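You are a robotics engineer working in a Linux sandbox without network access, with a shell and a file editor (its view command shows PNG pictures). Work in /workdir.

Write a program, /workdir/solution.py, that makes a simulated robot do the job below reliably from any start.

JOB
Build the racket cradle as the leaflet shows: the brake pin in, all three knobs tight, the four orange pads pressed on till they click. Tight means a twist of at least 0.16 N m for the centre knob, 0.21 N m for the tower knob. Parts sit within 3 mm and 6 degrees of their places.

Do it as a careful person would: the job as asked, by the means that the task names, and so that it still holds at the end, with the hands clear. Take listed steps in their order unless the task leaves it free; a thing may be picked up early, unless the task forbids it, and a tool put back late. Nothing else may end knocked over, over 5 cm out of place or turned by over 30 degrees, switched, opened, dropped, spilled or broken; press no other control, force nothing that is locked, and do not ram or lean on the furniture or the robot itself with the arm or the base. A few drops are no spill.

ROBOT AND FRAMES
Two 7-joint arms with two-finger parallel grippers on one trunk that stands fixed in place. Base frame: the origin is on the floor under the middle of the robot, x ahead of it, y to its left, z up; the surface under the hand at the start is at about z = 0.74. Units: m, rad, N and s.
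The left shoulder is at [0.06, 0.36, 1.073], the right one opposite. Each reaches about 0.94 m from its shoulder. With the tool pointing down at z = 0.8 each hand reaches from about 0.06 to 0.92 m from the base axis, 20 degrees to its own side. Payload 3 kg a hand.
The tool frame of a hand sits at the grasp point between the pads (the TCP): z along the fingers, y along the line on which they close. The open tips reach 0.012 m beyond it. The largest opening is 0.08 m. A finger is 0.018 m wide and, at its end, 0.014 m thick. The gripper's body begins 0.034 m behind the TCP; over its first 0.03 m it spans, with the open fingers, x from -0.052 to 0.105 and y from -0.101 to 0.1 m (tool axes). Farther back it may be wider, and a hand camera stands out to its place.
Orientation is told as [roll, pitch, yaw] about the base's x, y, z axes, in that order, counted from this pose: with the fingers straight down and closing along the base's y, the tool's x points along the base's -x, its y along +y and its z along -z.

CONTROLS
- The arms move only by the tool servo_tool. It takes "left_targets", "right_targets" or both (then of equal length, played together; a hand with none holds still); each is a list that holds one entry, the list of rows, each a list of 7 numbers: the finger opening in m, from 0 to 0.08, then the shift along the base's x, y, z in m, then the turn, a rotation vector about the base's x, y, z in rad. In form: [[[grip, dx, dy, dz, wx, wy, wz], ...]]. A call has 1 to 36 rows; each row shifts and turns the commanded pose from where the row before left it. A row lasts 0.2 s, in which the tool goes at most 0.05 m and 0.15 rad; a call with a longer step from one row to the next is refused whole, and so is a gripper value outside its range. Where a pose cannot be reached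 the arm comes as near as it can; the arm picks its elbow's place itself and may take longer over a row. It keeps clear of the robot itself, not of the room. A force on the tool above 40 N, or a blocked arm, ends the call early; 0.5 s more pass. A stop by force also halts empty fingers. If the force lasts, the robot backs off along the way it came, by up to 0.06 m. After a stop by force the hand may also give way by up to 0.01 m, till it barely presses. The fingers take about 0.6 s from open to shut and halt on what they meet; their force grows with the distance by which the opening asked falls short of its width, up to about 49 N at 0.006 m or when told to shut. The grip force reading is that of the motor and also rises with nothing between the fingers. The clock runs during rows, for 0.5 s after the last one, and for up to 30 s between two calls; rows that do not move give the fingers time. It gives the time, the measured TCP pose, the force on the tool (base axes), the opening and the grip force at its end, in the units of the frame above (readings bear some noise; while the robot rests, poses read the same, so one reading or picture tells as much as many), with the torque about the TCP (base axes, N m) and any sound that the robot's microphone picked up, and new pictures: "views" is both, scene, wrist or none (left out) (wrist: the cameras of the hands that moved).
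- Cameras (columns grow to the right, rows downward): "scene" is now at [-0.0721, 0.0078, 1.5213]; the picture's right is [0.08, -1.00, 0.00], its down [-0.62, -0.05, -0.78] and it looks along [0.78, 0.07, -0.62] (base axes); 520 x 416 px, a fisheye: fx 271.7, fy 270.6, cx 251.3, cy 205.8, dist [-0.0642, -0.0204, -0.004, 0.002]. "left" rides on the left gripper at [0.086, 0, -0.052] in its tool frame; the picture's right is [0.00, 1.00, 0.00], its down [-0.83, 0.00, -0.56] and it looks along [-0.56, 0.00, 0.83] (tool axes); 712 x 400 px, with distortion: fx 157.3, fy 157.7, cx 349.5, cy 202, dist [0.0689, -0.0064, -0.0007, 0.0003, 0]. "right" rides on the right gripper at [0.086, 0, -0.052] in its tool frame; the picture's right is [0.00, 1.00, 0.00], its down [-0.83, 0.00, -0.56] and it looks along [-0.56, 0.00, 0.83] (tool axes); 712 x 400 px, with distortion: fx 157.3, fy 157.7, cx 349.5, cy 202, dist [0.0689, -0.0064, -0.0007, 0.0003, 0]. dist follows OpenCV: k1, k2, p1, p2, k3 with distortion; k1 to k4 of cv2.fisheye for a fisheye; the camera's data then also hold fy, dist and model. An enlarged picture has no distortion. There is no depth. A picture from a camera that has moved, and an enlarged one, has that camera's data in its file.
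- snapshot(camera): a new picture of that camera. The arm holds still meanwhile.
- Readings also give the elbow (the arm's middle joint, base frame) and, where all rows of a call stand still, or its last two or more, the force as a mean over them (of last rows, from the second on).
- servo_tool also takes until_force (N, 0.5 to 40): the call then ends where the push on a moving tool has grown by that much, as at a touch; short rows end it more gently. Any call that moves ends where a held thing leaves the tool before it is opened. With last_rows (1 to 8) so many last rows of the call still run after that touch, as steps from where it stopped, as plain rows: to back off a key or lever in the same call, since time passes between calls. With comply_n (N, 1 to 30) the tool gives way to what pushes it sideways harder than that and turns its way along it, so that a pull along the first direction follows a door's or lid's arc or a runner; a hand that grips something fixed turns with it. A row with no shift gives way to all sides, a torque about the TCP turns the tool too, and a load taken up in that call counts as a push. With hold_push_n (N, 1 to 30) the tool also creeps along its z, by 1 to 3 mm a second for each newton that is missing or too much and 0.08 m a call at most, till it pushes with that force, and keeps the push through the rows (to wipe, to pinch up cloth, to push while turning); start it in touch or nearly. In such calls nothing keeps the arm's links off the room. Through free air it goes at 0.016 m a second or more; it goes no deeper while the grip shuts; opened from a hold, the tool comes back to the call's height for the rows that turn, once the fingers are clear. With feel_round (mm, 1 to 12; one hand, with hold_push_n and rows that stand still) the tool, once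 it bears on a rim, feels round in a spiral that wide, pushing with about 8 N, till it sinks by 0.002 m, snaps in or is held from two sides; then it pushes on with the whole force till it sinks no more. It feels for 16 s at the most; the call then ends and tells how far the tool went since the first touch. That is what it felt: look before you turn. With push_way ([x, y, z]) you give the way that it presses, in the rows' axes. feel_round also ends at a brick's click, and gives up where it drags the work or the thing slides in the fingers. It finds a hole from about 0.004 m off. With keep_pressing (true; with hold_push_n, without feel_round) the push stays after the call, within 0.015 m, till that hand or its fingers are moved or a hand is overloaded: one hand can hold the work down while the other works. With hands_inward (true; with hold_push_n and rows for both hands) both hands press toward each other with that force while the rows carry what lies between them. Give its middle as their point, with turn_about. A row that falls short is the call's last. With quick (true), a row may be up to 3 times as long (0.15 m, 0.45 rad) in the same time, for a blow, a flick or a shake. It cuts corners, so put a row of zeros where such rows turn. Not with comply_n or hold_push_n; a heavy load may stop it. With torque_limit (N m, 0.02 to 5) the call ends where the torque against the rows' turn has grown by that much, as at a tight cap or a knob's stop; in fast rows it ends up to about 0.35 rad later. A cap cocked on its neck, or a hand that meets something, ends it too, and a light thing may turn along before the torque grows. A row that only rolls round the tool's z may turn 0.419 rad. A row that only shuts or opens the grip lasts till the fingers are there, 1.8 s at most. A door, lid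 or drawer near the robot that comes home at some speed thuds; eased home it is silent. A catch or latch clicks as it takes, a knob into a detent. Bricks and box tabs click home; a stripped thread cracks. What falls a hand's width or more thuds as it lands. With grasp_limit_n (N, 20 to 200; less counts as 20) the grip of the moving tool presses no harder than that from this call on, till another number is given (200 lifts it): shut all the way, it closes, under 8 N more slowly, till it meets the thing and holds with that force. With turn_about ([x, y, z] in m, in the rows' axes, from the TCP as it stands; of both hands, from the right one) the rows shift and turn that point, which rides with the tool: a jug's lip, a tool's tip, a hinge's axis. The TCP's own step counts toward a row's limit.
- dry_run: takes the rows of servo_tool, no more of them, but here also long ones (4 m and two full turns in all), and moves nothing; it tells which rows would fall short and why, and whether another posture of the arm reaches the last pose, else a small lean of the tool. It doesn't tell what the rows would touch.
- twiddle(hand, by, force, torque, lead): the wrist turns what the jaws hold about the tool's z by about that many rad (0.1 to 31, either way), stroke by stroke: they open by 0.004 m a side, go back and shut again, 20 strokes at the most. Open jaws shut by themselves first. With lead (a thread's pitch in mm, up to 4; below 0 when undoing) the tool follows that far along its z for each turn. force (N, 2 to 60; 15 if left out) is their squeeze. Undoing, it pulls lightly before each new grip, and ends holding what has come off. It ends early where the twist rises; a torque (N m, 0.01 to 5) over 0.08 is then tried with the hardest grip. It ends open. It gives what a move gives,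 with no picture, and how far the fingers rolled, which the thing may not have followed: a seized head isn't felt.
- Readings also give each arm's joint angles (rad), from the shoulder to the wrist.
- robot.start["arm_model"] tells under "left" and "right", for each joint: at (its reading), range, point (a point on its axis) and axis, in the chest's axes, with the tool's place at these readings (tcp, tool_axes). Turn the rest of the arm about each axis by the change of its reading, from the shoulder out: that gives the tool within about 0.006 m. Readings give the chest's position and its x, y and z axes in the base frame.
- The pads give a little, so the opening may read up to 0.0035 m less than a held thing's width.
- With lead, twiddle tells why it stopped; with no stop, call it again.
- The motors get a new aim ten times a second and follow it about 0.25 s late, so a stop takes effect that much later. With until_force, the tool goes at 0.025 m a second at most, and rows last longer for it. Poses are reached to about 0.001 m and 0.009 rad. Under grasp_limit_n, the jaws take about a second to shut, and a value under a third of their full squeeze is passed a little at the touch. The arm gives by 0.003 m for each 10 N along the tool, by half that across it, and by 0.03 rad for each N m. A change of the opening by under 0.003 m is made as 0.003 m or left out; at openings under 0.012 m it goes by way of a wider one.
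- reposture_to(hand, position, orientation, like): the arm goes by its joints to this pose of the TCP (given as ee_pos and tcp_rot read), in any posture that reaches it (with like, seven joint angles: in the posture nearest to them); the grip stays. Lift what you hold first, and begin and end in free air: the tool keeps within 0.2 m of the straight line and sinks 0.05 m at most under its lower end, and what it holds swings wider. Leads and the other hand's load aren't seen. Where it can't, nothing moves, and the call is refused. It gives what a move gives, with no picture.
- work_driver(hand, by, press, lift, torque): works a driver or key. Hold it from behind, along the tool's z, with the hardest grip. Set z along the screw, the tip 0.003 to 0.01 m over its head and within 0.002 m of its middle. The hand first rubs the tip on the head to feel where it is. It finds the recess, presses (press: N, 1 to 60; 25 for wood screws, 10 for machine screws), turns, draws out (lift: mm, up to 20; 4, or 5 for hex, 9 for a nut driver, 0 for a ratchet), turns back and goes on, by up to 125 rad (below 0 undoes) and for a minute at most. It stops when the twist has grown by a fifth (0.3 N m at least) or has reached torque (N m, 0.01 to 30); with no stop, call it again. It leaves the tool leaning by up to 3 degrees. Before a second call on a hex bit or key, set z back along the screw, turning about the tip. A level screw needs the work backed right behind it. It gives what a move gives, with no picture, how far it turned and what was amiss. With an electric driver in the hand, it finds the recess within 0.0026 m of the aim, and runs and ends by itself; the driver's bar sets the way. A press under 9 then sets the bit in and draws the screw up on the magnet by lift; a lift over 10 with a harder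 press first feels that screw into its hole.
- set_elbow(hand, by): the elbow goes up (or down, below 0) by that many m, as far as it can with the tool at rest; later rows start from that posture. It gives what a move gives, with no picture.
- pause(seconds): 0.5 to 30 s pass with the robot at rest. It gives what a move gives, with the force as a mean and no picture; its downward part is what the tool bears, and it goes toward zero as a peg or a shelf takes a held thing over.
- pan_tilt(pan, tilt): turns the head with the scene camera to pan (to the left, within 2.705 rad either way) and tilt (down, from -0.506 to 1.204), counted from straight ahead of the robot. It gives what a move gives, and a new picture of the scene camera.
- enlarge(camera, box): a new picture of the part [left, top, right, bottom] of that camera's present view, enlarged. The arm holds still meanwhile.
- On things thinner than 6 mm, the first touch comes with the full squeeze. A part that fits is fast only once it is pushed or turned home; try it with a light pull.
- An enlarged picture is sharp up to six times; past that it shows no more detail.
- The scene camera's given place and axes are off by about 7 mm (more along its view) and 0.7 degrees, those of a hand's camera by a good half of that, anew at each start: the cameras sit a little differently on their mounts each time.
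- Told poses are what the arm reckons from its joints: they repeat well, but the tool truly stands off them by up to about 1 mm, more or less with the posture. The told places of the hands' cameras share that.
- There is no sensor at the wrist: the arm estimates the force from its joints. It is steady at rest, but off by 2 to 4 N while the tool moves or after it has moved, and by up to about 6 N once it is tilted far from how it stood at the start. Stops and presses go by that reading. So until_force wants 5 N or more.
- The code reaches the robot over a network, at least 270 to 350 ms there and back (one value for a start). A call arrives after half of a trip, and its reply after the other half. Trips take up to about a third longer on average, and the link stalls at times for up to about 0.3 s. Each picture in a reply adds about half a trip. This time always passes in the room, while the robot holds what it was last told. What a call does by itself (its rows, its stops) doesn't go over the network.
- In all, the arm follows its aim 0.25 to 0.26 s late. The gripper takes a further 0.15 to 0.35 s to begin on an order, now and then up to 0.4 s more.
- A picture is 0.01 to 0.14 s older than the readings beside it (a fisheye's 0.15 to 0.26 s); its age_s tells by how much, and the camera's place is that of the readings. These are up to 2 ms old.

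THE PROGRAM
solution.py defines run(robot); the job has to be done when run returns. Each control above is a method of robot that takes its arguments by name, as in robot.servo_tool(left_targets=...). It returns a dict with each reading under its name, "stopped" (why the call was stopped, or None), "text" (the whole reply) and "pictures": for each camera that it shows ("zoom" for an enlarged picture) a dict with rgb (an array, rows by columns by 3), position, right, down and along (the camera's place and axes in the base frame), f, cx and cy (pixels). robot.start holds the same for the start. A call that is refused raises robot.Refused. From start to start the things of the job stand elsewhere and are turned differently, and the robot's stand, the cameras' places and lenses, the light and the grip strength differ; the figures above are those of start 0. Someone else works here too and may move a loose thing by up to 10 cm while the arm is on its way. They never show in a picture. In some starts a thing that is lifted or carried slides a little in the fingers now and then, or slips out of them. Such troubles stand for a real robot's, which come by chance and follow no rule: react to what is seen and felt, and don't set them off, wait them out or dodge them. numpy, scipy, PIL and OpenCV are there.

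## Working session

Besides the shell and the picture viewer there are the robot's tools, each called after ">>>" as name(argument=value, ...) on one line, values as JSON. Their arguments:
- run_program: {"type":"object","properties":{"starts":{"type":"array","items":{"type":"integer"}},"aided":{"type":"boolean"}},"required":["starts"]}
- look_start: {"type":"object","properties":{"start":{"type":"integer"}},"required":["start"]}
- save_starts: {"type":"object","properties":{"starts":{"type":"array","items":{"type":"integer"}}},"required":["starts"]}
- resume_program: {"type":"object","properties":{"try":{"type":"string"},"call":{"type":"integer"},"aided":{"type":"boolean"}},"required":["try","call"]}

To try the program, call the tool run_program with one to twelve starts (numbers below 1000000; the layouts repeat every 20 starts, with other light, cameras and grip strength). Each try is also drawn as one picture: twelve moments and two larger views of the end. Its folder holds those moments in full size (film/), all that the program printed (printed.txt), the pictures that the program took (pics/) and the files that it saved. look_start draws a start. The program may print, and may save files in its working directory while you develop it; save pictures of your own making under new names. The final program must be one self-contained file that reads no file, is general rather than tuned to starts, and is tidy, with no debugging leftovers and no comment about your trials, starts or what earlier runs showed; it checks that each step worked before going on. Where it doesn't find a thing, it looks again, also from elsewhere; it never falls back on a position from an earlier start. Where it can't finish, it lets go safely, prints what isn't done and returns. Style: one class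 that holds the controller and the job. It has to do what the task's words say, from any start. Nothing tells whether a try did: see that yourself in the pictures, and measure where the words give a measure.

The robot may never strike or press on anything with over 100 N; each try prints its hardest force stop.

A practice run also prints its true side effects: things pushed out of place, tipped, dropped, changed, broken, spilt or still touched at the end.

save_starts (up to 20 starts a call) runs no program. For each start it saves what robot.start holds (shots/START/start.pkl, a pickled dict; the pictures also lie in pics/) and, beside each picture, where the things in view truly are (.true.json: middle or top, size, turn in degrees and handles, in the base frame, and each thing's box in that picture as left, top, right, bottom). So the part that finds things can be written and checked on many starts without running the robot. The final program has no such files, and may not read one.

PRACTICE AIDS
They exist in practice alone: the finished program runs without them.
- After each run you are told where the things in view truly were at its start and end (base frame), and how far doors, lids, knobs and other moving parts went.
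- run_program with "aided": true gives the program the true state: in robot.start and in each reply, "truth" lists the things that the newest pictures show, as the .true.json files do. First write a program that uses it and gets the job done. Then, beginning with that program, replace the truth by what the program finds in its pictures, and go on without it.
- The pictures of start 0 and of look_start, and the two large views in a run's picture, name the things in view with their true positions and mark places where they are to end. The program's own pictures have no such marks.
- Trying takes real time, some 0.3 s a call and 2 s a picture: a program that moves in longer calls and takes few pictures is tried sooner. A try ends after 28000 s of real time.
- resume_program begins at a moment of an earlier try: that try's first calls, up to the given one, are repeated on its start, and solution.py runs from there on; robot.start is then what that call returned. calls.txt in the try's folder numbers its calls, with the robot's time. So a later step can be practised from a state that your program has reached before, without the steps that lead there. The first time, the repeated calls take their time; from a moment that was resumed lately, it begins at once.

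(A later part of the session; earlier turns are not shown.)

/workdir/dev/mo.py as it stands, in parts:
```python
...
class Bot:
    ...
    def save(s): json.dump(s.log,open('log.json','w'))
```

```bash
cd /workdir; sed -n 1,14p solution.py; sed -n 1130,1420p solution.py
```

```text
"""Builds the racket cradle with two arms, guided by the cameras on the hands.

Every part has a small solid model. A part is found by matching the model's outline and edges to a
picture, gripped where the hand has room both at the part and at its place, measured again in the
fingers, lowered under force control and checked in a last picture.

Lengths are in mm, angles in rad, and a pose is a 4 x 4 matrix in the robot's base frame.
"""
import contextlib
import itertools
from types import SimpleNamespace as Record

import cv2
import numpy as np

# ---------------------------------------------------------------------------------- the controller

HOMES = {'left': frame((330, 445, 1120), tool_axes(-QUARTER_TURN)), 'right': frame((300, -580, 1120), FINGERS_DOWN)}
SURE, PLAIN = 0.4, 0.62  # How well a picture must bear out a part to count at all, and to be beyond doubt.
LOOKOUTS = [(-70, 0, 340), (0, 110, 260), (0, -110, 260)]  # Where a camera stands, from a place that it searches.
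LONGEST_STRETCH = 714.0
LAMP = np.array([-488.0, -181.0])  # The lamp's pole, from the table's near left corner.
REACH = {'tower knob': (365, 770), 'pad': (365, 820)}  # The distances from a shoulder at which these can be fastened.
TIGHT = 0.4  # The twist to which the knobs are tightened, in N m.
STROKE = 2.0  # The turn of one stroke on a knob.
SLACK = 1.3  # The turn back that frees what a tight knob clamps.
PITCH = 1.0  # The pitch of the knobs' threads.


class CradleBuilder:
    """Holds what is known of the table, moves the arms and builds the cradle.

    A step that goes wrong raises RuntimeError; it is then tried afresh from a new look.
    """

    def __init__(self, robot):
        self.robot = robot
        self.readings = dict(robot.start)
        self.things = []
        self.bounds = np.array([(150, -900), (FAR, 900)])
        self.left, self.right = self.hands = [self.new_hand(name) for name in HOMES]
        self.busy = None
        self.base = None
        self.cradle = []
        self.last_seen = {kind: [] for kind in PARTS}
        self.blanks = {kind: [] for kind in PARTS}
        self.clicks = 0
        self.doubts = []

    def new_hand(self, name):
        start = self.robot.start
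        hand = Record(name=name, chain=arm_chain(start['arm_model'][name], start), opening=80.0, held=None, grasp=None,
                      held_width=0.0, bias=np.zeros(3), source=None, room=80.0, mount=np.eye(4), tint=TABLE_TINT,
                      home=HOMES[name], barred=[])
        picture = start['pictures'][name]
        axes = Rotation.from_matrix(np.transpose([picture['right'], picture['down'], picture['along']])).as_matrix()
        hand.camera = inverse(self.tool(hand)) @ frame(np.array(picture['position']) * 1000, axes)
        hand.lens = Record(f=picture['f'], axis=np.array([picture['cx'], picture['cy']]), bend=picture['dist'][:2],
                           size=np.array(picture['rgb'].shape[1::-1]))
        return hand

    # Readings and plain moves

    def call(self, control, **arguments):
        reply = getattr(self.robot, control)(**arguments)
        self.readings.update(reply)
        self.clicks += any(sound in str(reply.get('heard')) for sound in ('snap', 'click'))
        return reply

    def tool(self, hand):
        axes = Rotation.from_euler('xyz', self.readings[f'{hand.name}_tcp_rot']).as_matrix() @ FINGERS_DOWN
        return frame(np.array(self.readings[f'{hand.name}_ee_pos']) * 1000, axes)

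    def joints(self, hand):
        return np.array(self.readings[f'{hand.name}_joint angles'])

    def width(self, hand):
        return self.readings[f'{hand.name}_gripper_width'] * 1000

    def play(self, hand, poses, **options):
        """Moves the tool through the poses, one to a row, and returns the last reply."""
        poses = [self.tool(hand), *poses]
        rows = [np.r_[hand.opening / 1000, (b - a)[:3, 3] / 1000, rotvec(b[:3, :3] @ a[:3, :3].T)].tolist()
                for a, b in zip(poses, poses[1:])]
        for first in range(0, len(rows), 36):
            reply = self.call('servo_tool', **{f'{hand.name}_targets': [rows[first:first + 36]]}, **options)
            self.check_hold(hand, reply)
            if reply['stopped']:
                break
        return reply

    def move(self, hand, goal, step=20.0):
        """Moves straight through free air, unless the hand is as good as there."""
        miss = goal - self.tool(hand)
        if norm(miss[:3, 3]) > 2.5 or np.abs(miss[:3, :3]).max() > 0.02:
            self.arrive(hand, goal, self.play(hand, poses_between(self.tool(hand), goal, step)))

    def swing_to(self, hand, goal, joints):
        """Goes to the goal by the joints, and ends with the elbow up; tells whether the robot agreed to."""
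        angles = Rotation.from_matrix(goal[:3, :3] @ FINGERS_DOWN).as_euler('xyz')
        try:
            reply = self.call('reposture_to', hand=hand.name, position=(goal[:3, 3] / 1000).tolist(),
                              orientation=angles.tolist(), like=joints.tolist())
        except self.robot.Refused:
            return False
        self.check_hold(hand, reply)
        self.arrive(hand, goal, reply)
        return True

    def arrive(self, hand, goal, reply):
        if reply['stopped'] or norm((goal - self.tool(hand))[:3, 3]) > 15:
            hand.barred.append(goal)
            raise RuntimeError(f'the {hand.name} arm stopped: {reply["stopped"] or "it fell short"}')

    def feel_down(self, hand, goal, force=7.0, step=4.0):
        """Moves toward the goal until something is met, and tells how far above it the tool stopped."""
        self.play(hand, poses_between(self.tool(hand), goal, step=step), until_force=force)
        return self.tool(hand)[2, 3] - goal[2, 3]

    def lift(self, hand, by):
        poses = poses_between(self.tool(hand), shifted(self.tool(hand), by * UP), step=12)
        if stopped := self.play(hand, poses)['stopped']:
            raise RuntimeError(f'the {hand.name} arm stopped: {stopped}')

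    def draw_up(self, hand, by):
        """Lifts the held part gently; tells whether it came free."""
        poses = poses_between(self.tool(hand), shifted(self.tool(hand), by * UP), step=3)
        return not self.play(hand, poses, until_force=14)['stopped']

    def jaws(self, hand, opening, **options):
        hand.opening = float(opening)
        self.play(hand, [self.tool(hand)], **options)

    def check_hold(self, hand, reply):
        """If the part has left the fingers, notes where it has to be looked for."""
        if hand.held and (self.width(hand) < hand.held_width - 6 or 'left the tool' in (reply['stopped'] or '')):
            part, hand.held = hand.held, None
            self.last_seen[part.kind].append(self.tool(hand)[:3, 3])
            self.jaws(hand, hand.room)
            raise RuntimeError(f'the {part.kind} slipped out of the fingers')

    # Ways through the room

    def ground(self, margin, heights=None):
        """The heights that a hand has to stay above."""
        return widened(height_map(self.things) if heights is None else heights, margin)

    def has_room(self, hand, posture, ground):
        """Tells whether the arm keeps off the things, the wall, the lamp, both shoulders and the other hand's home."""
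        links = link_points(posture)
        points = np.vstack([links, apply(posture.tool, HAND_CORNERS)])
        (x, y, z), corner = points.T, self.bounds.diagonal()
        taken = (y > corner[1] - 20) | (norm(points[:, :2] - corner - LAMP) < 60)
        for other in self.hands:
            taken |= (norm((points - other.chain.points[1])[:, :2]) < (105 if other is hand else 140)) & (z < 1150)
        taken |= (z > 1085) & ((x < self.right.home[0, 3] + 150) & (y < -450) if hand is self.left
                               else (x < self.left.home[0, 3] + 120) & (y > 365))
        return not taken.any() and overlap(ground, links) < 3

    def reaches(self, hand, tool, ground):
        """Tells whether the arm has room for a pose, and has not already failed to get to one like it."""
        posture = not any(alike(tool, pose) for pose in hand.barred) and elbow_up(hand.chain, tool)
        return bool(posture) and self.has_room(hand, posture, ground)

    def outline_points(self, hand):
        if hand.held:
            return np.vstack([hand_points(self.width(hand)), apply(hand.grasp, hand.held.shape.skin)])
        return hand_points(self.width(hand), hand.opening)

    def legs(self, hand, stops, ground):
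        """The postures from stop to stop, or None.

        The first and the last leg are straight; those between go by the joints where the elbow would drift outward.
        """
        legs, joints = [], self.joints(hand)
        for index, (start, stop) in enumerate(zip([self.tool(hand), *stops], stops)):
            postures = follow(hand.chain, joints, poses_between(start, stop, 50, 0.25))
            clear = postures and (index == 0 or all(self.has_room(hand, posture, ground) for posture in postures))
            by_joints = 0 < index < len(stops) - 1 and not (clear and abs(postures[-1].joints[2]) < 0.35)
            if by_joints:
                end = elbow_up(hand.chain, stop, 0.08)
                count = end and int(np.abs(end.joints - joints).max() / 0.04) + 2
                postures = end and [posture_of(hand.chain, between)
                                    for between in np.linspace(joints, end.joints, count)]
                clear = end and all(self.has_room(hand, posture, ground) for posture in postures[count // 4::3])
            if not clear:
                return None
            joints = postures[-1].joints
            legs.append(Record(stop=stop, postures=postures, by_joints=by_joints))
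        return legs

    def route(self, hand, goal):
        """The lowest way to the goal, or None: up, then across and round in some order, then down."""
        a, b, points, ground = self.tool(hand), goal, self.outline_points(hand), self.ground(10)
        middle = (a[:3, 3] + b[:3, 3]) / 4 + np.r_[hand.chain.points[1, :2] + (450, 0), min(a[2, 3], b[2, 3])] / 2
        ways = [[a, b], [a, frame(b[:3, 3], a[:3, :3]), b], [a, frame(a[:3, 3], b[:3, :3]), b],
                [a, frame(middle, a[:3, :3]), frame(middle, b[:3, :3]), b], [a, frame(middle, FINGERS_DOWN), b]]
        levels = [8 + max(pose[2, 3] + overlap(ground, apply(pose, points)) for p, q in zip([a, *way], way)
                          for pose in poses_between(p, q, 12, 0.1)) for way in ways]
        for extra, index in itertools.product((0, 70), np.argsort(levels + 25 * np.arange(len(ways)))):
            level = levels[index] + extra
            for _ in range(4):
                legs = self.legs(hand, [raised(stop, level) for stop in ways[index]] + [goal], ground)
                if not legs:
                    break
                lack = max([overlap(ground, apply(posture.tool, points)) + 8
                            for leg in legs if leg.by_joints for posture in leg.postures], default=0)
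                if lack < 1:
                    return legs
                level = max(level, min(a[2, 3], b[2, 3])) + lack + 4
        return None

    def travel(self, hand, goal):
        """Takes the hand, and what it holds, over everything on the table to the goal."""
        if self.busy not in (None, hand):
            self.park(self.busy)
        self.busy = hand
        for leg in self.route(hand, goal) or self.relax(hand) and self.route(hand, goal) or [None]:
            if leg and not leg.by_joints:
                self.move(hand, leg.stop, 25 if leg.stop is goal or hand.held else 48)
            elif not (leg and (self.swing_to(hand, leg.stop, leg.postures[-1].joints) or self.lead_along(hand, leg))):
                hand.barred.append(goal)
                raise RuntimeError(f'the {hand.name} arm finds no way')
        if not hand.held and abs(self.width(hand) - hand.opening) > 2.5:
            self.jaws(hand, hand.opening)

    def relax(self, hand):
        """Moves a stretched or cramped arm a little toward its middle reach; tells whether it had room to."""
        start, ground, points = self.tool(hand), self.ground(3), self.outline_points(hand)
        outward = (start[:3, 3] - hand.chain.points[1]) * (1, 1, 0)
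        way = unit(outward) * np.clip(540 - norm(outward), -60, 60)
        for share, turn, up in itertools.product((1, 0.5), (0, 0.7, -0.7), (40, 15, 0)):
            poses = poses_between(start, shifted(start, share * rot(0, 0, turn) @ way + up * UP), 6)
            end = follow(hand.chain, self.joints(hand), poses[-1:])
            clear = all(overlap(ground, apply(pose, points)) < 0 for pose in poses)
            if end and clear and self.has_room(hand, end[0], ground):
                self.move(hand, poses[-1], 12)
                return True
        return False

    def lead_along(self, hand, leg):
        """Leads the tool in rows along a leg that was meant for the joints; tells whether the arm had room for that."""
        stops, ground = [self.tool(hand)] + [posture.tool for posture in leg.postures[::-3][::-1]], self.ground(10)
        poses = [pose for a, b in zip(stops, stops[1:]) for pose in poses_between(a, b, 25)]
        postures = follow(hand.chain, self.joints(hand), poses)
        if not (postures and all(self.has_room(hand, posture, ground) for posture in postures[len(postures) // 4:])):
            return False
        self.arrive(hand, leg.stop, self.play(hand, poses))
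        return True

    def park(self, hand):
        """Takes a hand out of the other's way: to its home, or a little ahead of it if the elbow lacks room there."""
        homes, ground = [shifted(HOMES[hand.name], ahead * X) for ahead in (0, 35, 70)], self.ground(10)
        self.busy, hand.home = hand, next((home for home in homes if self.reaches(hand, home, ground)), homes[0])
        self.travel(hand, hand.home)
        self.busy = None

    # Looking

    def picture(self, hand, point=None, radius=None):
        """An enlarged picture of the ball around a point, or of all that the camera sees, once the arm is at rest."""
        self.check_hold(hand, self.call('pause', seconds=0.5))
        lens, tool = hand.lens, self.tool(hand)
        middle, half = lens.size / 2, lens.size / 2
        if point is not None:
            ball = point + radius * np.array([X, Y, -X, -Y, 0.5 * UP, -0.5 * UP])
            local = apply(inverse(tool @ hand.camera @ hand.mount), ball)
            flat = np.clip(local[:, :2] / np.maximum(local[:, 2:], 5), -2, 2)
            square = np.minimum(norm(flat) ** 2, 5)[:, None]
            pixels = flat * (1 + lens.bend[0] * square + lens.bend[1] * square ** 2) * lens.f + lens.axis
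            pixels = np.clip(pixels, 0, lens.size)
            half = half * np.clip((np.ptp(pixels, axis=0) / lens.size).max(), 1 / 6, 1)
            middle = np.clip((pixels.min(0) + pixels.max(0)) / 2, half, lens.size - half)
        corners = [round(float(edge)) for edge in (*(middle - half), *(middle + half))]
        zoom = self.call('enlarge', camera=hand.name, box=corners)['pictures']['zoom']
        view = view_of(zoom, tool @ hand.camera, hand.mount)
        view.masks = colour_masks(view, hand.tint)
        view.screens = [Record(kind='hand', shape=hand_shape(self.width(hand)), pose=tool)]
        if hand.held:
            hand.held.pose = tool @ hand.grasp
            view.screens.append(hand.held)
        return view

    def look(self, hand, point, offset, radius):
        """Takes a picture of the ball around a point; with the other hand if this one is empty and can't get there."""
        for viewer in [hand] if hand.held else sorted(self.hands, key=lambda other: other is not hand):
            tool = self.viewpoint(viewer, point, offset, radius)
            if tool is not None:
                self.travel(viewer, tool)
                return self.picture(viewer, point, radius)
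        raise RuntimeError(f'the {hand.name} hand finds no place to look from')

    def viewpoint(self, hand, point, offset, radius):
        """The tool's pose that brings its camera as near to the offset from a point as the arm allows, or None."""
        ground, points, now = self.ground(10), self.outline_points(hand), self.tool(hand)
        inward = unit((hand.chain.points[1] + (400, 0, 0) - point) * (1, 1, 0))
        yaws = np.r_[np.arctan2(-now[1, 0], -now[0, 0]), np.arange(-12, 12) * np.pi / 12]
        options = []
        for yaw, tilt, back in itertools.product(yaws, (0, 0.3, -0.3), (0, 50, 110, 180, 260)):
            axes, eye = tool_axes(yaw, tilt), point + offset + back * inward
            tool = frame(eye - axes @ hand.camera[:3, 3], axes)
            across, down, along = (point - eye) @ axes @ hand.camera[:3, :3]
            high = np.arctan2(down, along) - np.arctan2(radius, norm(point - eye)) * 0.75
            if abs(across) < along and down < 0.15 * along and stretch(hand.chain, tool) < LONGEST_STRETCH:
                turn = np.arccos(np.clip((np.trace(now[:3, :3].T @ axes) - 1) / 2, -1, 1))
```

```bash
cd /workdir; sed -n 1900,2376p solution.py
```

```text
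        self.jaws(hand, hand.room)
        self.lift(hand, away)
        return part

    def measure_grasp(self, hand, doubt=(0.3, 0.7, 4)):
        """Finds how the part sits in the fingers; doubt tells how far it may have moved: level, sideways and down.

        The picture is sure of the part's direction, but hardly of its distance: that follows mostly from the doubts.
        """
        part = hand.held
        middle = apply(self.tool(hand) @ hand.grasp, part.shape.middle)
        view = self.picture(hand, middle, min(part.shape.radius + 8, 110))
        view.screens, tool = view.screens[:1], self.tool(hand)
        pose = fit_held(view, copied(part, pose=tool @ shifted(hand.grasp, hand.bias)), tool, self.things)
        if pose is not None:
            seen, down = inverse(tool) @ pose, downward(tool[:3, 1]) @ tool[:3, :3]
            way = unit(apply(seen, part.shape.middle) - hand.camera[:3, 3])
            axes = np.array([cross(Y, down), Y, down]) / np.array(doubt)[:, None]
            slope, miss = axes @ way, axes @ (seen @ inverse(hand.grasp))[:3, 3]
            hand.bias = way * np.clip((slope @ miss + 0.1 * way @ hand.bias) / (slope @ slope + 0.1), -5, 5)
            hand.grasp = shifted(seen, -hand.bias)

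    def put_down(self, part, plan):
        """Takes the part to a place on the table."""
        hand = plan.hand
        self.take(part, plan)
        self.travel(hand, shifted(plan.seat @ inverse(hand.grasp), 30 * UP))
        self.measure_grasp(hand)
        self.set_down(hand, shifted(plan.seat, plan.early * UP))

    def set_down(self, hand, pose):
        goal = pose @ inverse(hand.grasp)
        floor = overlap(self.ground(2), apply(goal, hand_points(hand.room, hand.held_width)))
        self.feel_down(hand, shifted(goal, max(8, floor + 1) * UP), step=5)
        self.feel_down(hand, shifted(goal, max(-1, floor + 0.5) * UP), force=6, step=1.5)
        self.let_go(hand)

    def carry_along(self, thing, pose):
        """Gives a thing of the cradle a new pose, and moves all that sits on it."""
        for other in self.things:
            if other.carrier is thing:
                self.carry_along(other, pose @ inverse(thing.pose) @ other.pose)
        thing.pose = pose

    def track(self, view, thing):
        """Measures a thing of the cradle anew, if the view bears it out; tries further turns until the fit is plain.

        The bar rocks a little while one of its ends bears more than the other.
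        """
        others, best, best_score = self.without(thing), None, 0.35
        play = {'base': (0.02, 2e-4, 2e-4), 'bar': (0.02, 2e-4, 0.01), 'arm': (0.1, 0.003, 0.003)}[thing.kind]
        spins = thing.kind == 'bar' and not any(pin.carrier for pin in self.of('pin'))
        pivot, axes = thing.pose[:3, 3], thing.pose[:3, :3]
        for index, turn in enumerate([0, 0, *np.outer(np.arange(1, 38 if spins else 4), (0.043, -0.043)).ravel()]):
            trial, doubt = copied(thing, pose=turned(thing.pose, turn * UP, pivot)), 5 if index else 2
            if index:
                slide(view, trial, 2 * doubt, others)
            refine([view], trial, [doubt, doubt, *play, doubt / 120], reaches_for(view, trial, 3), others, axes, pivot)
            score = agreement(view, trial, others) - 0.01 * min(index, 3)
            if score > best_score:
                best, best_score = trial, score
            if index and best_score > 0.68:
                break
        if best:
            self.carry_along(thing, best.pose)
        return bool(best)

    def find_cradle(self):
        """Measures the base, its bar and its arms from above; if they have been moved, finds them again."""
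        for offset in ((-40, 0, 260), (-70, 0, 390), (-50, 190, 300), (-50, -190, 300)):
            view = self.look(self.busy, centre(self.base), np.array(offset), 0.85 * offset[2])
            if not self.track(view, self.base):
                found = detect(view, 'base', self.loose(), self.bounds, 0.3)
                if not found:
                    continue
                self.carry_along(self.base, found[0].pose)
            for thing in self.of('bar') + self.of('arm'):
                if thing.carrier:
                    self.track(view, thing)
            return
        raise RuntimeError('the base is not to be seen')

    def askew(self, thing):
        """The angle by which the bar or an arm stands out of line with the base."""
        return (heading(thing.pose) - heading(self.base.pose) + QUARTER_TURN) % HALF_TURN - QUARTER_TURN

    def insert(self, hand, carrier, seat):
        """Lowers the held part onto its rod or into its hole and lets go; the seat is given in the carrier's frame."""
        fit = FITS[hand.held.kind]

        def above(height):
            return carrier.pose @ frame(height * Z) @ seat @ inverse(hand.grasp)

        def height():
            return self.tool(hand)[2, 3] - above(0)[2, 3]

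        for _ in range(4):
            self.aim_at(hand, carrier, apply(carrier.pose @ seat, np.zeros(3)) + fit.entry * UP, above(fit.entry + 25))
            self.travel(hand, above(fit.entry + 22))
            self.measure_grasp(hand)
            seated_hand = apply(above(0), hand_points(hand.room, hand.held_width))
            end = max(fit.short - 1, 1 + overlap(self.ground(2), seated_hand))
            if end > fit.on or not self.reaches(hand, above(end), self.ground(2)):
                raise RuntimeError(f'the {hand.held.kind} has slid too far in the fingers')
            self.move(hand, above(fit.entry + 14), step=6)
            self.feel_down(hand, above(fit.entry + 5), step=3)
            if self.feel_down(hand, above(end), step=2) > 3:
                self.feel_down(hand, above(end), force=12, step=2)
            if height() > (fit.short + 3 if hand.held.kind in KNOBS else fit.on):
                self.play(hand, [self.tool(hand)] * 2, hold_push_n=8, feel_round=4, push_way=[0, 0, -1])
                if max(fit.on, end + 3) < height() < fit.entry - 3:
                    self.feel_down(hand, shifted(self.tool(hand), (end - height()) * UP), force=10, step=2)
            on = height() < fit.on + 1 and norm((self.tool(hand) - above(0))[:2, 3]) < 6
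            if on or not self.draw_up(hand, fit.entry + 12 - height()):
                part = self.let_go(hand, 20 if is_round(hand.held.kind) else 35)
                part.carrier, part.seat = carrier, seat
                return part
            if hand.held.kind == 'pin':
                self.find_cradle()
                if abs(self.askew(*self.of('bar'))) > 0.04:
                    raise RuntimeError('the bar has swung out of line')
        raise RuntimeError(f'the {hand.held.kind} does not go on')

    def aim_at(self, hand, carrier, point, hover):
        """Measures the carrier with the hand as it will stand over the point, but drawn aside so that the point shows.

        Where the held part hides the carrier, its last measurement has to do.
        """
        ground, points = self.ground(10), self.outline_points(hand)
        back, aside = unit(cross(hover[:3, 1], UP)), unit(hover[:3, 1] * (1, 1, 0))
        screens = [Record(shape=hand_shape(self.width(hand)), pose=np.eye(4)), copied(hand.held, pose=hand.grasp)]
        options = []
        for by, side, up in itertools.product((65, 30, 0, -40), (0, -45, 45, -90, 90), (15, 60)):
            pose = shifted(hover, by * back + side * aside + up * UP)
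            pose = shifted(pose, np.clip(10 + overlap(ground, apply(pose, points)), 0, 100) * UP)
            view = Record(**vars(hand.lens), pose=pose @ hand.camera,
                          screens=[copied(screen, pose=pose @ screen.pose) for screen in screens])
            shown = apply(carrier.pose, visible_edges(view, carrier, self.things)[:, :3])
            way = unit(point - view.pose[:3, 3])
            worth = np.exp(-norm(shown - point) / 40).sum() * (way @ view.pose[:3, 2] > 0.78) * way[2] ** 2
            options.append((-worth / (1 + norm((pose - hover)[:3, 3]) / 150), pose))
        pose = next((pose for _, pose in sorted(options, key=lambda option: option[0])
                     if self.reaches(hand, pose, ground)), hover)
        for _ in range(2):
            try:
                self.travel(hand, pose)
            except RuntimeError:
                hand.barred += [hover] if hand.held else []
                raise
            before, view = carrier.pose, self.picture(hand, point - 15 * UP, 110 if carrier is self.base else 60)
            if self.track(view, carrier) or len(visible_edges(view, carrier, self.things)) < 20:
                return
            self.find_cradle()
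            change = carrier.pose @ inverse(before)
            pose, point = change @ pose, apply(change, point)

    def height_over(self, part):
        """Looks at a part on its rod and tells how far it stands above its seat; None if it isn't there.

        A part that seems to stand high is also seen from the other side.
        """
        hand, seat, heights = self.busy or self.hand_near(centre(part)), part.carrier.pose @ part.seat, []
        others, entry, middle = self.without(part), FITS[part.kind].entry, apply(seat, part.shape.middle)
        outward = unit((seat[:3, 3] - centre(self.base) - (1, 0, 0)) * (1, 1, 0))
        tips, tilt = ((0, -0.05, -0.1), 0.04) if part.kind in TIPPING else ((0,), 0.02)
        for side in (cross(UP, outward), -cross(UP, outward), outward):
            view = self.look(hand, middle, 130 * UP + 85 * side, max(part.shape.radius + 25, 60))
            self.track(view, part.carrier)
            seat = part.carrier.pose @ part.seat
            middle = apply(seat, part.shape.middle)
            foot = middle * (1, 1, 0) + seat[2, 3] * UP
            trials = [copied(part, pose=shifted(turned(seat, tip * seat[:3, 1], foot), up * UP))
                      for tip in tips for up in np.arange(0, entry + 4, 2.0)]
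            trials.sort(key=lambda trial: -edge_support(view, trial, others, 2.0)[0])
            for trial in trials[:3]:
                refine([view], trial, [0.8, 0.8, 3, tilt, tilt, 0.3 if is_round(part.kind) else 0.06],
                       reaches_for(view, trial, 2.5), others)
            best = max(trials[:3], key=lambda trial: rate([view], trial, others))
            if best.score > SURE and norm((best.pose - seat)[:2, 3]) < 3:
                heights.append(centre(best)[2] - middle[2])
                part.pose = shifted(best.pose, (max(0, np.mean(heights)) - heights[-1]) * UP)
                if len(heights) == 2 or heights[0] < FITS[part.kind].short + 2:
                    break
        return np.mean(heights) if heights else None

    def from_above(self, point, opening, sweep=(0,), line=np.zeros(3), tilts=(0,)):
        """A hand and a pose at a point in which it has room, also when turned by the angles of the sweep.

        The fingers close along the line, if one is given and room allows.
        """
        ground, roomy, outer, options = self.ground(2), self.ground(6), hand_points(opening), []
        for hand, yaw, tilt in itertools.product(self.hands, ALL_ROUND, tilts):
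            tools = np.array([frame(point, tool_axes(yaw + angle, tilt)) for angle in sweep])
            points = np.vstack([apply(tool, outer) for tool in tools])
            rise = max(0, overlap(ground, points) + 1)
            cost = rise + max(0, overlap(roomy, points)) / 20 + self.effort(hand, tools).max() + 6 * abs(tilt)
            options.append((cost + 2 * abs(tools[0, :3, 0] @ line) + (hand is not self.busy), rise, hand, tools))
        for cost, rise, hand, tools in sorted(options, key=lambda option: option[0]):
            if cost < 20 and all(self.reaches(hand, tool, ground) for tool in tools):
                return hand, shifted(tools[0], rise * UP)
        raise RuntimeError('no hand has room there')

    def press(self, top, opening, force):
        """Presses on the top of a part with the fingertips; a far-stretched arm gives a long way before it bears."""
        hand, tool = self.from_above(top + 14 * UP, opening, tilts=(0, 0.25, -0.25, 0.5, -0.5))
        hand.opening = opening
        self.travel(hand, shifted(tool, (35 if opening else 12) * UP))
        self.feel_down(hand, shifted(tool, UP), step=4)
        self.feel_down(hand, shifted(tool, -36 * UP), force=force, step=1.1)
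        self.lift(hand, 40)

    def straddle(self, hand, tool, opening):
        """Lowers the open fingers round a knob or a post; tells whether they got down to the pose."""
        hand.opening = opening
        self.travel(hand, shifted(tool, 25 * UP))
        return all(self.feel_down(hand, shifted(tool, up * UP), step=step) < 4 for up, step in ((10, 4), (0, 2.5)))

    def tighten(self, knob, height):
        """Runs a knob down its thread in strokes that keep clear of its neighbours; tells whether it got tight.

        Where the cradle gives way, the hand circles round the knob in a stroke; the next begins at the circle's middle.
        """
        opening, point = 2 * knob.shape.corners[:, 0].max() + 15, apply(knob.pose, (0, 0, 16)) - height * UP
        across = knob.carrier.pose[:3, 1] * (knob.carrier is not self.base)
        hand, tool = self.from_above(point, opening, np.linspace(0, -STROKE, 5), across)
        if not self.straddle(hand, shifted(tool, height * UP), opening):
            self.lift(hand, 25)
            return False
        chord = (np.eye(3) - rot(0, 0, -STROKE))[:2, :2]
        for count in range(1, 36):
            start = self.tool(hand)
            text = self.call('twiddle', hand=hand.name, by=STROKE, force=25, torque=TIGHT, lead=PITCH)['text']
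            hand.opening = max(opening, self.width(hand))
            if 'torque asked for' in text or 'hold nothing' in text:
                break
            miss = np.r_[np.linalg.solve(chord, (self.tool(hand) - start)[:2, 3]) + (start - tool)[:2, 3], 0]
            tool = shifted(tool, unit(miss) * np.clip(norm(miss) - 1.2, 0, 5))
            goal = shifted(tool, max(0, height - count * PITCH * STROKE / (2 * np.pi)) * UP)
            if self.play(hand, poses_between(self.tool(hand), goal), until_force=9)['stopped']:
                break
        self.jaws(hand, opening)
        self.lift(hand, 25)
        return 'torque asked for' in text

    def slacken(self, knob):
        """Turns a tower knob back until the parts under it can be moved."""
        point = apply(knob.carrier.pose @ knob.seat, 16 * Z)
        hand, tool = self.from_above(point, 47, np.linspace(0, SLACK, 4), knob.carrier.pose[:3, 1])
        if self.straddle(hand, tool, 47):
            self.call('twiddle', hand=hand.name, by=-SLACK, force=40, torque=2 * TIGHT, lead=-PITCH)
            self.jaws(hand, 47)
        self.lift(hand, 25)

    def nudge(self, thing, handles, opening, angle):
        """Takes the bar or an arm by the handiest of some points on its knobs or posts, and gently turns it."""
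        pivot, handle = thing.pose[:3, 3], min(handles, key=lambda point: norm(point[:2] - (480, 0)))
        hand, tool = self.from_above(handle, opening, line=unit(cross(UP, handle - pivot)))
        if self.straddle(hand, tool, opening):
            self.jaws(hand, 0, grasp_limit_n=20)
            goal = turned(self.tool(hand), angle * UP, pivot)
            self.play(hand, poses_between(self.tool(hand), goal, 1.5), until_force=15)
            self.jaws(hand, opening, grasp_limit_n=200)
        self.lift(hand, 25)

    # The job

    def fetch(self, kind, carrier, seat):
        """Gets a part of the kind into a hand, held so that it can go to its seat."""
        slack, short = FITS[kind].slack, FITS[kind].short
        for _ in range(10):
            seats = shifted(carrier.pose @ seat, short * UP) @ likenesses(kind)
            self.search(kind)
            parts = self.sure(kind)
            parts = [part for part in parts if norm(centre(part) - seats[0, :3, 3]) < part.shape.radius + 25] or parts
            plans = [self.plan(part, seats, slack) for part in parts]
            index = min(range(len(parts)), key=lambda i: plans[i].cost if plans[i] else BLOCKED + lean(parts[i].pose))
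            hand = plans[index].hand if plans[index] else self.hand_near(centre(parts[index]))
            part = self.inspect(hand, parts[index])
            if plan := part and self.plan(part, seats, slack):
                self.take(part, plan)
                return plan
            if part:
                self.rearrange(part, seats)
        raise RuntimeError(f'the {kind} could not be brought to hand')

    def rearrange(self, part, seats):
        """Brings a part that can't go straight to its seat to a better place, or puts a neighbour out of its way."""
        def onward(there):
            cost = 2 * self.cost_of(there, seats, self.without(part))
            return min(cost, 12) if lean(there.pose) < lean(part.pose) - 0.8 else cost

        if plan := self.stopover(part, onward):
            self.put_down(part, plan)
        elif plan := part.kind == 'bar' and self.haul(part, seats):
            self.drag(part, plan)
        elif not (any(self.put_aside(thing, centre(part)) for thing in (*self.hindrances(part), part))
                  or self.coax(part)):
            raise RuntimeError(f'no way is found to take the {part.kind}')

    def put_aside(self, part, shunned):
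        """Moves a loose part away from a point, to where it can be taken later; tells whether there was a way to."""
        plan = self.stopover(part, self.access, shunned)
        if plan:
            part = self.inspect(plan.hand, part)
            plan = part and self.stopover(part, self.access, shunned)
        if plan:
            self.put_down(part, plan)
        return bool(plan)

    def clear_site(self):
        """Moves those loose parts aside that the bar would come down on, or that the growing cradle would shut in."""
        bar = next(thing for thing in self.foreseen(len(STEPS)) if thing.kind == 'bar')
        for part in self.loose():
            far = norm(centre(part) - centre(self.base)) > 320 + part.shape.radius
            if part.kind == 'bar' or part.score < SURE or far:
                continue
            struck = not bar.carrier and overlap(widened(height_map([part]), 12), apply(bar.pose, bar.shape.skin)) > -4
            later = self.access(part)
            if struck or later > 2.5 and later > 1 + self.cost_of(part, part.pose[None], self.without(*self.loose())):
                self.put_aside(part, centre(self.base))

    def place_base(self):
        """Slides the base, if need be, to where all of the cradle will be within reach."""
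        for _ in range(3):
            self.find_cradle()
            plan = self.base_shift()
            if not plan:
                return
            self.attempt(self.drag, self.base, plan)

    def mount(self, kind, carrier, upright):
        """Puts a part on its seat, which is given in its carrier's frame, unless one is there; then secures it."""
        self.find_cradle()
        part = next((thing for thing in self.without(*self.cradle) if thing.carrier), None)
        if not part:
            self.clear_site()
            if kind == 'pin':
                self.turn_bar()
            plan, self.clicks = self.fetch(kind, carrier, upright), 0
            part = self.insert(plan.hand, carrier, inverse(carrier.pose) @ shifted(plan.seat, -FITS[kind].short * UP))
        self.secure(part, upright)
        if kind == 'tower knob':
            self.square_arm(part, upright)
        self.cradle.append(part)

    def secure(self, part, upright):
        """Checks that a part sits on its seat, and presses or screws it home as its kind needs."""
        kind, tight = part.kind, False
        for attempt in range(6):
            height = self.height_over(part)
            if height is None:
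                self.find_cradle()
                height = self.height_over(part)
            if height is None:
                part.carrier = None
                self.forget(part)
                raise RuntimeError(f'the {kind} is not on its seat')
            fast = tight if kind in KNOBS else self.clicks > 0 or kind != 'pad'
            if fast and height < (3 if kind in TIPPING else 2.2 + 0.4 * attempt):
                return
            if height > FITS[kind].entry - 3 or attempt == 5:
                break
            if kind in KNOBS:
                tight = self.tighten(part, max(height, 0))
                self.flatten(part)
                self.find_cradle()
            else:
                point, opening = PRESSES[kind]
                top = apply(part.carrier.pose @ upright, point) + height * UP
                self.press(top, opening, min(39, 27 + 6 * attempt if kind == 'pad' else 12 + 5 * attempt))
        if height < 4.5:
            self.doubts.append(f'{kind} (it is on, but was not felt or heard to go home)')
            return
        part.carrier, part.score = None, 1.0
        raise RuntimeError(f'the {kind} is stuck above its seat')

    def turn_bar(self):
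        """Turns the bar on its spindle, if need be, until its hole stands over the socket for the pin."""
        bar, = self.of('bar')
        for _ in range(3):
            place = turned(bar.pose, -self.askew(bar) * UP, centre(bar))
            plan = abs(self.askew(bar)) > 0.025 and self.plan(bar, place[None], 1)
            if not plan:
                return
            self.drag(bar, plan)
            self.find_cradle()

    def square_arm(self, knob, upright):
        """Turns an arm back in line with the bar, with its knob slackened, where it has crept round on its rods."""
        arm, shortfall = min(self.of('arm'), key=lambda part: norm((part.pose - knob.pose)[:2, 3])), 0
        for count in range(3):
            angle = self.askew(arm.carrier) - self.askew(arm)
            if not 0.012 < abs(angle) < 0.1:
                return
            shortfall += angle if count else 0
            with contextlib.suppress(RuntimeError):
                self.slacken(knob)
                self.find_cradle()
                posts = [apply(arm.pose, (-66.4, y, 30)) for y in (-88.5, 88.5)]
                self.nudge(arm, posts, 28, self.askew(arm.carrier) - self.askew(arm) + shortfall)
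            self.secure(knob, upright)

    def square_bar(self):
        """Turns the bar back in line with the base, by a tower knob, where it has crept round in the pin's play."""
        bar, shortfall = *self.of('bar'), 0
        for count in range(3):
            self.find_cradle()
            angle = -self.askew(bar)
            if not 0.007 < abs(angle) < 0.1:
                return
            shortfall += angle if count else 0.002 * np.sign(angle)
            self.nudge(bar, [apply(knob.pose, 18 * Z) for knob in self.of('tower knob')], 47, angle + shortfall)

    def flatten(self, knob):
        """Notes that what lies under a tightened knob lies flat."""
        for thing in self.things:
            if thing.kind in TIPPING and thing.carrier and norm((thing.pose - knob.pose)[:2, 3]) < 10:
                thing.pose = thing.carrier.pose @ thing.seat

    def recover(self):
        """Puts what a hand still holds back where it was taken, or else on a free spot."""
        for hand in self.hands:
            part = hand.held
            if not part:
                continue
            ground = self.ground(2)
            places = [hand.source] + [place for pose in (hand.source, self.tool(hand) @ hand.grasp)
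                                      for place in self.free_places(part, pose[:3, :3])]
            for place in places:
                tool = shifted(place @ inverse(hand.grasp), 6 * UP)
                if (hand.held and apply(place, part.shape.corners)[:, 2].min() < TABLE + 16
                        and overlap(ground, apply(tool, self.outline_points(hand))) < 0
                        and self.reaches(hand, tool, ground)):
                    try:
                        self.travel(hand, shifted(tool, 35 * UP))
                        self.set_down(hand, place)
                    except RuntimeError as setback:
                        print(f'{part.kind}: {setback}')
            if hand.held:
                self.feel_down(hand, frame(self.tool(hand)[:3, 3] * (1, 1, 0) + TABLE * UP, self.tool(hand)[:3, :3]))
                self.let_go(hand)

    def insist(self, action, *arguments):
        """Carries out an action; after a setback, empties the hands and begins it afresh."""
        self.left.barred, self.right.barred = [], []
        for _ in range(8):
            try:
                self.recover()
                return action(*arguments)
            except (RuntimeError, self.robot.Refused) as setback:
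                print(f'Setback: {setback}.')
        raise LookupError('there were too many setbacks')

    def attempt(self, action, *arguments):
        """Carries out an action; if it fails, says why."""
        try:
            action(*arguments)
        except Exception as trouble:
            print(f'Broke off: {trouble}.')

    def assemble(self):
        self.insist(self.survey)
        self.insist(self.place_base)
        for kind, carrier, seat in STEPS[len(self.cradle):]:
            self.insist(self.mount, kind, self.cradle[carrier], seat)
        self.square_bar()

    def build(self):
        self.attempt(self.assemble)
        if self.busy:
            self.attempt(self.insist, lambda: self.park(self.busy))
        undone = self.doubts + [kind for kind, _, _ in STEPS[max(1, len(self.cradle)):]]
        print(f'Not done: {", ".join(undone)}.' if undone else 'The cradle is built.')


def run(robot):
    CradleBuilder(robot).build()
```

```bash
cd /workdir; python - <<'E'
from PIL import Image, ImageDraw
import glob,re
S=[129,149]+list(range(136,146))
W=Image.new('RGB',(4*400,3*330))
for i,s in enumerate(S):
    f=sorted(glob.glob(f'runs/046_start{s}/film/11_*.png'))[0]
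    im=Image.open(f).convert('RGB'); 
    if i==0: print(im.size)
    w,h=im.size
    c=im.crop((int(w*.25),int(h*.36),int(w*.70),int(h*.82))).resize((400,330),Image.LANCZOS)
    ImageDraw.Draw(c).text((4,4),str(s),fill='yellow')
    W.paste(c,(i%4*400,i//4*330))
W.save('/tmp/ends46.png')
E
```

```text
(640, 400)
```

View /tmp/ends46.png

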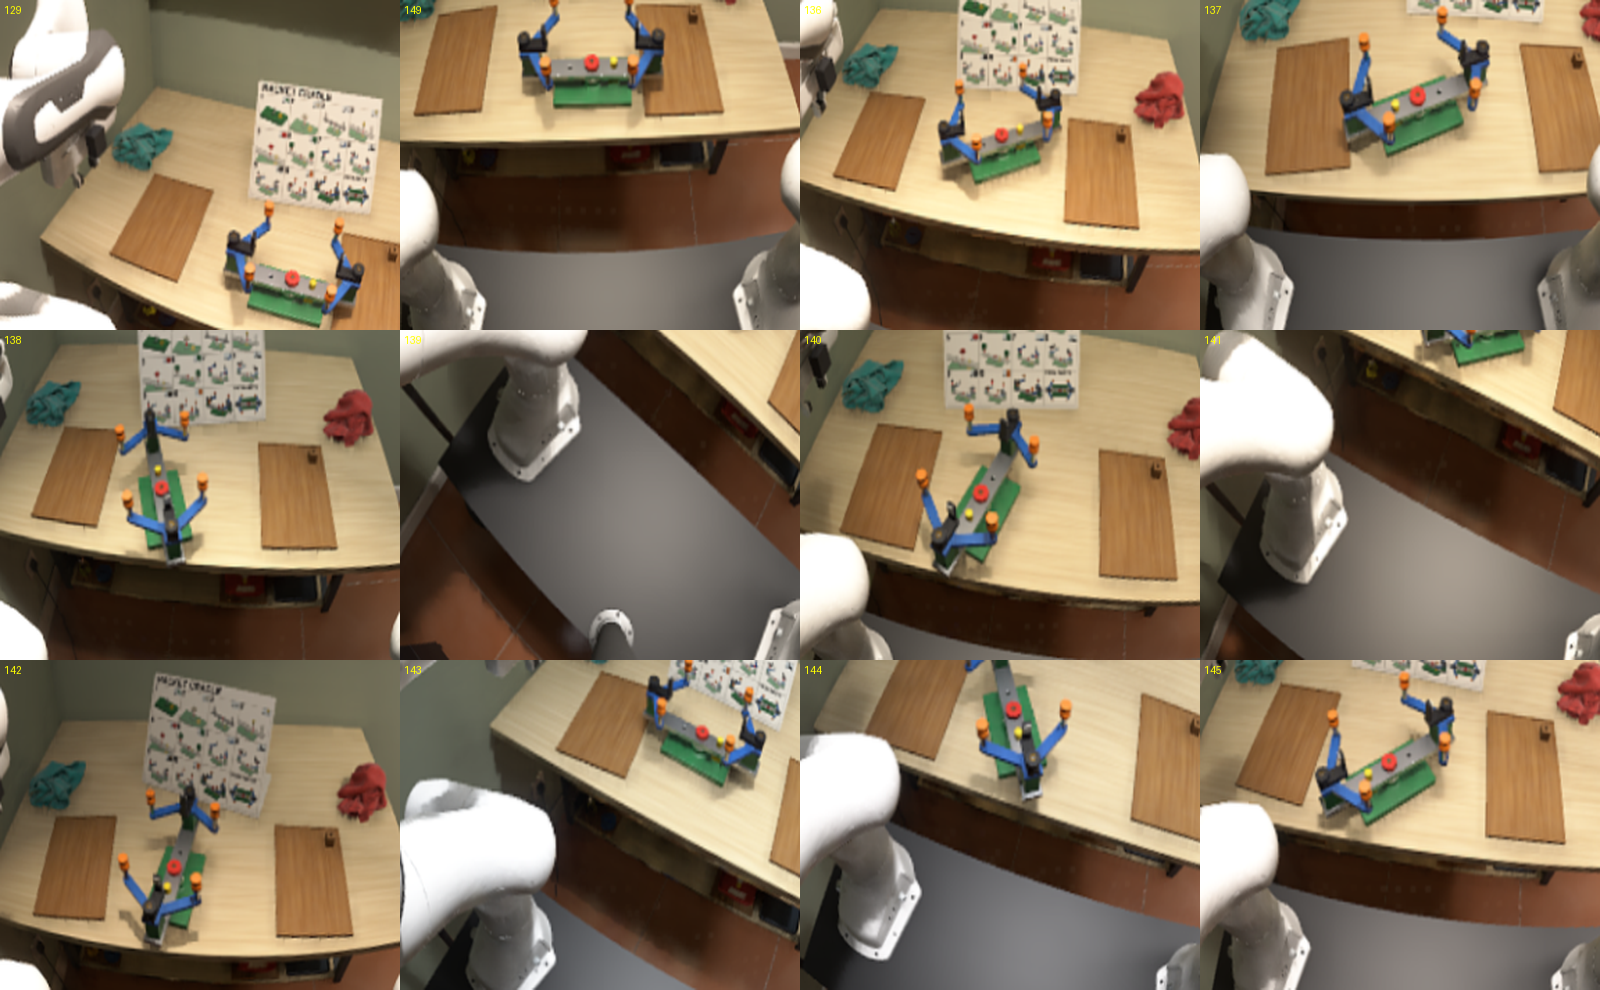

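```bash
cd /workdir; python - <<'E'
from PIL import Image, ImageDraw
import glob,re,os
S=[129,149]+list(range(136,146))
W=Image.new('RGB',(4*420,4*260+80))
for i,s in enumerate([139,141,144]):
    f=sorted(glob.glob(f'runs/046_start{s}/film/11_*.png'))[0]
    im=Image.open(f).convert('RGB').crop((120,0,520,240)).resize((560,336),Image.LANCZOS)
    ImageDraw.Draw(im).text((4,4),str(s),fill='yellow'); W.paste(im,(i*560,0))
for i,s in enumerate(S):
    fs=sorted(glob.glob(f'runs/046_start{s}/pics/*_zoom.png'),key=lambda f:int(os.path.basename(f).split('_')[0]))
    im=Image.open(fs[-1]).convert('RGB').resize((420,236),Image.LANCZOS)
    ImageDraw.Draw(im).text((4,4),f'{s} {os.path.basename(fs[-1])}',fill='red'); W.paste(im,(i%4*420,345+i//4*250))
W.save('/tmp/ends46b.png')
E
```

```text
(no output)
```

View /tmp/ends46b.png

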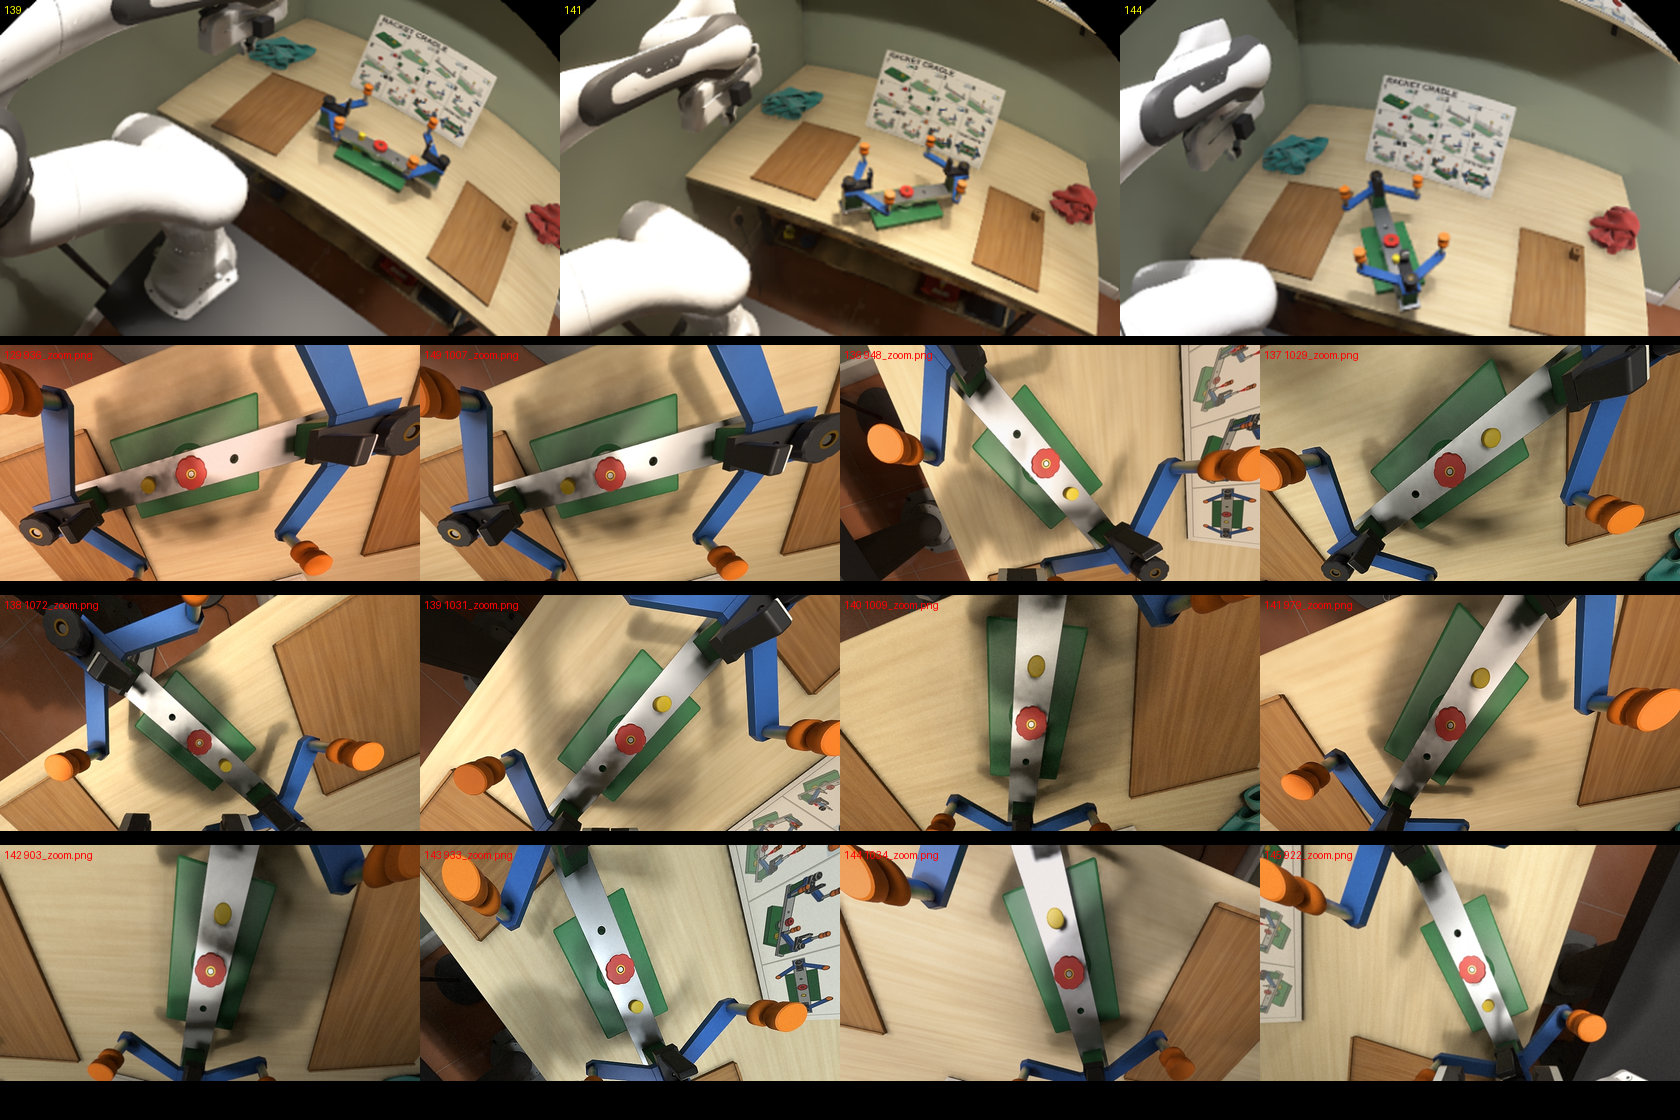

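```bash
cd /workdir; grep -l "40 N\|above 40\|force on the tool" runs/04*/log.txt runs/03*/log.txt 2>/dev/null | head -20; grep -h -o "STOP[A-Z]* .\{0,70\}\|stopped.\{0,70\}" runs/041_*/log.txt runs/035_*/log.txt | sed 's/[0-9.-]\+/N/g' | sort | uniq -c | sort -rn | head -20; sed -n 1,60p dev/appendix.py
```

```text
runs/031_start26/log.txt
runs/034_start61/log.txt
     91 stopped in row N (left hand): TOUCH 
     60 stopped in row N (right hand): TOUCH 
     49 stopped in row N (left hand): TOUCH heard: snap
     43 stopped in row N (right hand): TOUCH heard: snap
     19 stopped in row N (left hand): it sank and bears again, or is held from two si
      5 stopped in row N (right hand): it sank and bears again, or is held from two s
      3 stopped in row N (right hand): the held thing left the tool heard: thud
      3 stopped in row N (left hand): the held thing left the tool 
      2 stopped in row N (left hand): the held thing left the tool heard: thud
      1 stopped in row N (right hand): the held thing left the tool 


# ---- development appendix (not part of the final program)
import functools, os, pickle, time, traceback
STOP_AFTER = None
LOG = open('log.txt', 'w')
DEPTH = [0]


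def say(*a):
    print('  ' * DEPTH[0] + ' '.join(str(x) for x in a), file=LOG, flush=True)


def ps(T):
    R = T[:3, :3]
    return '(%.1f %.1f %.1f | yaw %.1f lean %.1f)' % (*T[:3, 3], np.degrees(np.arctan2(R[1, 0], R[0, 0])), np.degrees(lean(T)))


def ts(T):
    R = T[:3, :3]
    return '(%.1f %.1f %.1f | yaw %.1f slant %.1f)' % (*T[:3, 3], np.degrees(np.arctan2(-R[0, 1], R[1, 1])), np.degrees(slant(T)))


def short(x):
    if isinstance(x, Record):
        if hasattr(x, 'chain'): return x.name
        if hasattr(x, 'kind'): return '%s%s s%.2f' % (x.kind, ps(x.pose), getattr(x, 'score', 0))
        if hasattr(x, 'grip'): return 'plan[%s c%.2f take%s w%d o%d early%.1f seat%s]' % (x.hand.name, x.cost, ts(x.grip.tool), x.grip.width, x.grip.opening, x.early, ps(x.seat))
        return 'rec'
    if isinstance(x, np.ndarray):
        return (ts(x) if x[2, 2] < -0.3 else ps(x)) if x.shape == (4, 4) else str(np.round(x, 1).tolist()) if x.size < 7 else 'arr%s' % (x.shape,)
    if isinstance(x, (float, np.floating)): return '%.2f' % x
    if isinstance(x, (list, tuple)): return '[' + ', '.join(short(y) for y in x[:5]) + ']'
    if callable(x): return 'fn'
    return str(x)


def draw(v, things, scale=1):
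    im = np.ascontiguousarray((255 * (v.rgb / 255) ** .75).astype(np.uint8)[:, :, ::-1])
    for t in things:
        E = visible_edges(v, t, things)
        if not len(E): continue
        m = match_edges(v, t.pose, E, 2)
        for u, w, d in zip(m.pixels, m.weight, m.miss):
            cv2.circle(im, tuple(int(x) for x in u * 16), 14, (255, 255, 0) if w > .2 and abs(d) < 1.2 else (255, 0, 255), -1, cv2.LINE_AA, 4)
    return im


class Dev(CradleBuilder):
    count = 0
    pending = None
    usual = set('clock|chest position|chest axes|head pan, tilt'.split('|')) | {a + b for a in ('left_', 'right_') for b in 'ee_pos|tcp_rot|force|torque|gripper_width|grip_force|joint angles|elbow'.split('|')}
    shots = []

    def __init__(self, robot):
        if robot.start['clock'] > 1:
            self.robot, self.readings = robot, dict(robot.start)
        else:
            super().__init__(robot)
```

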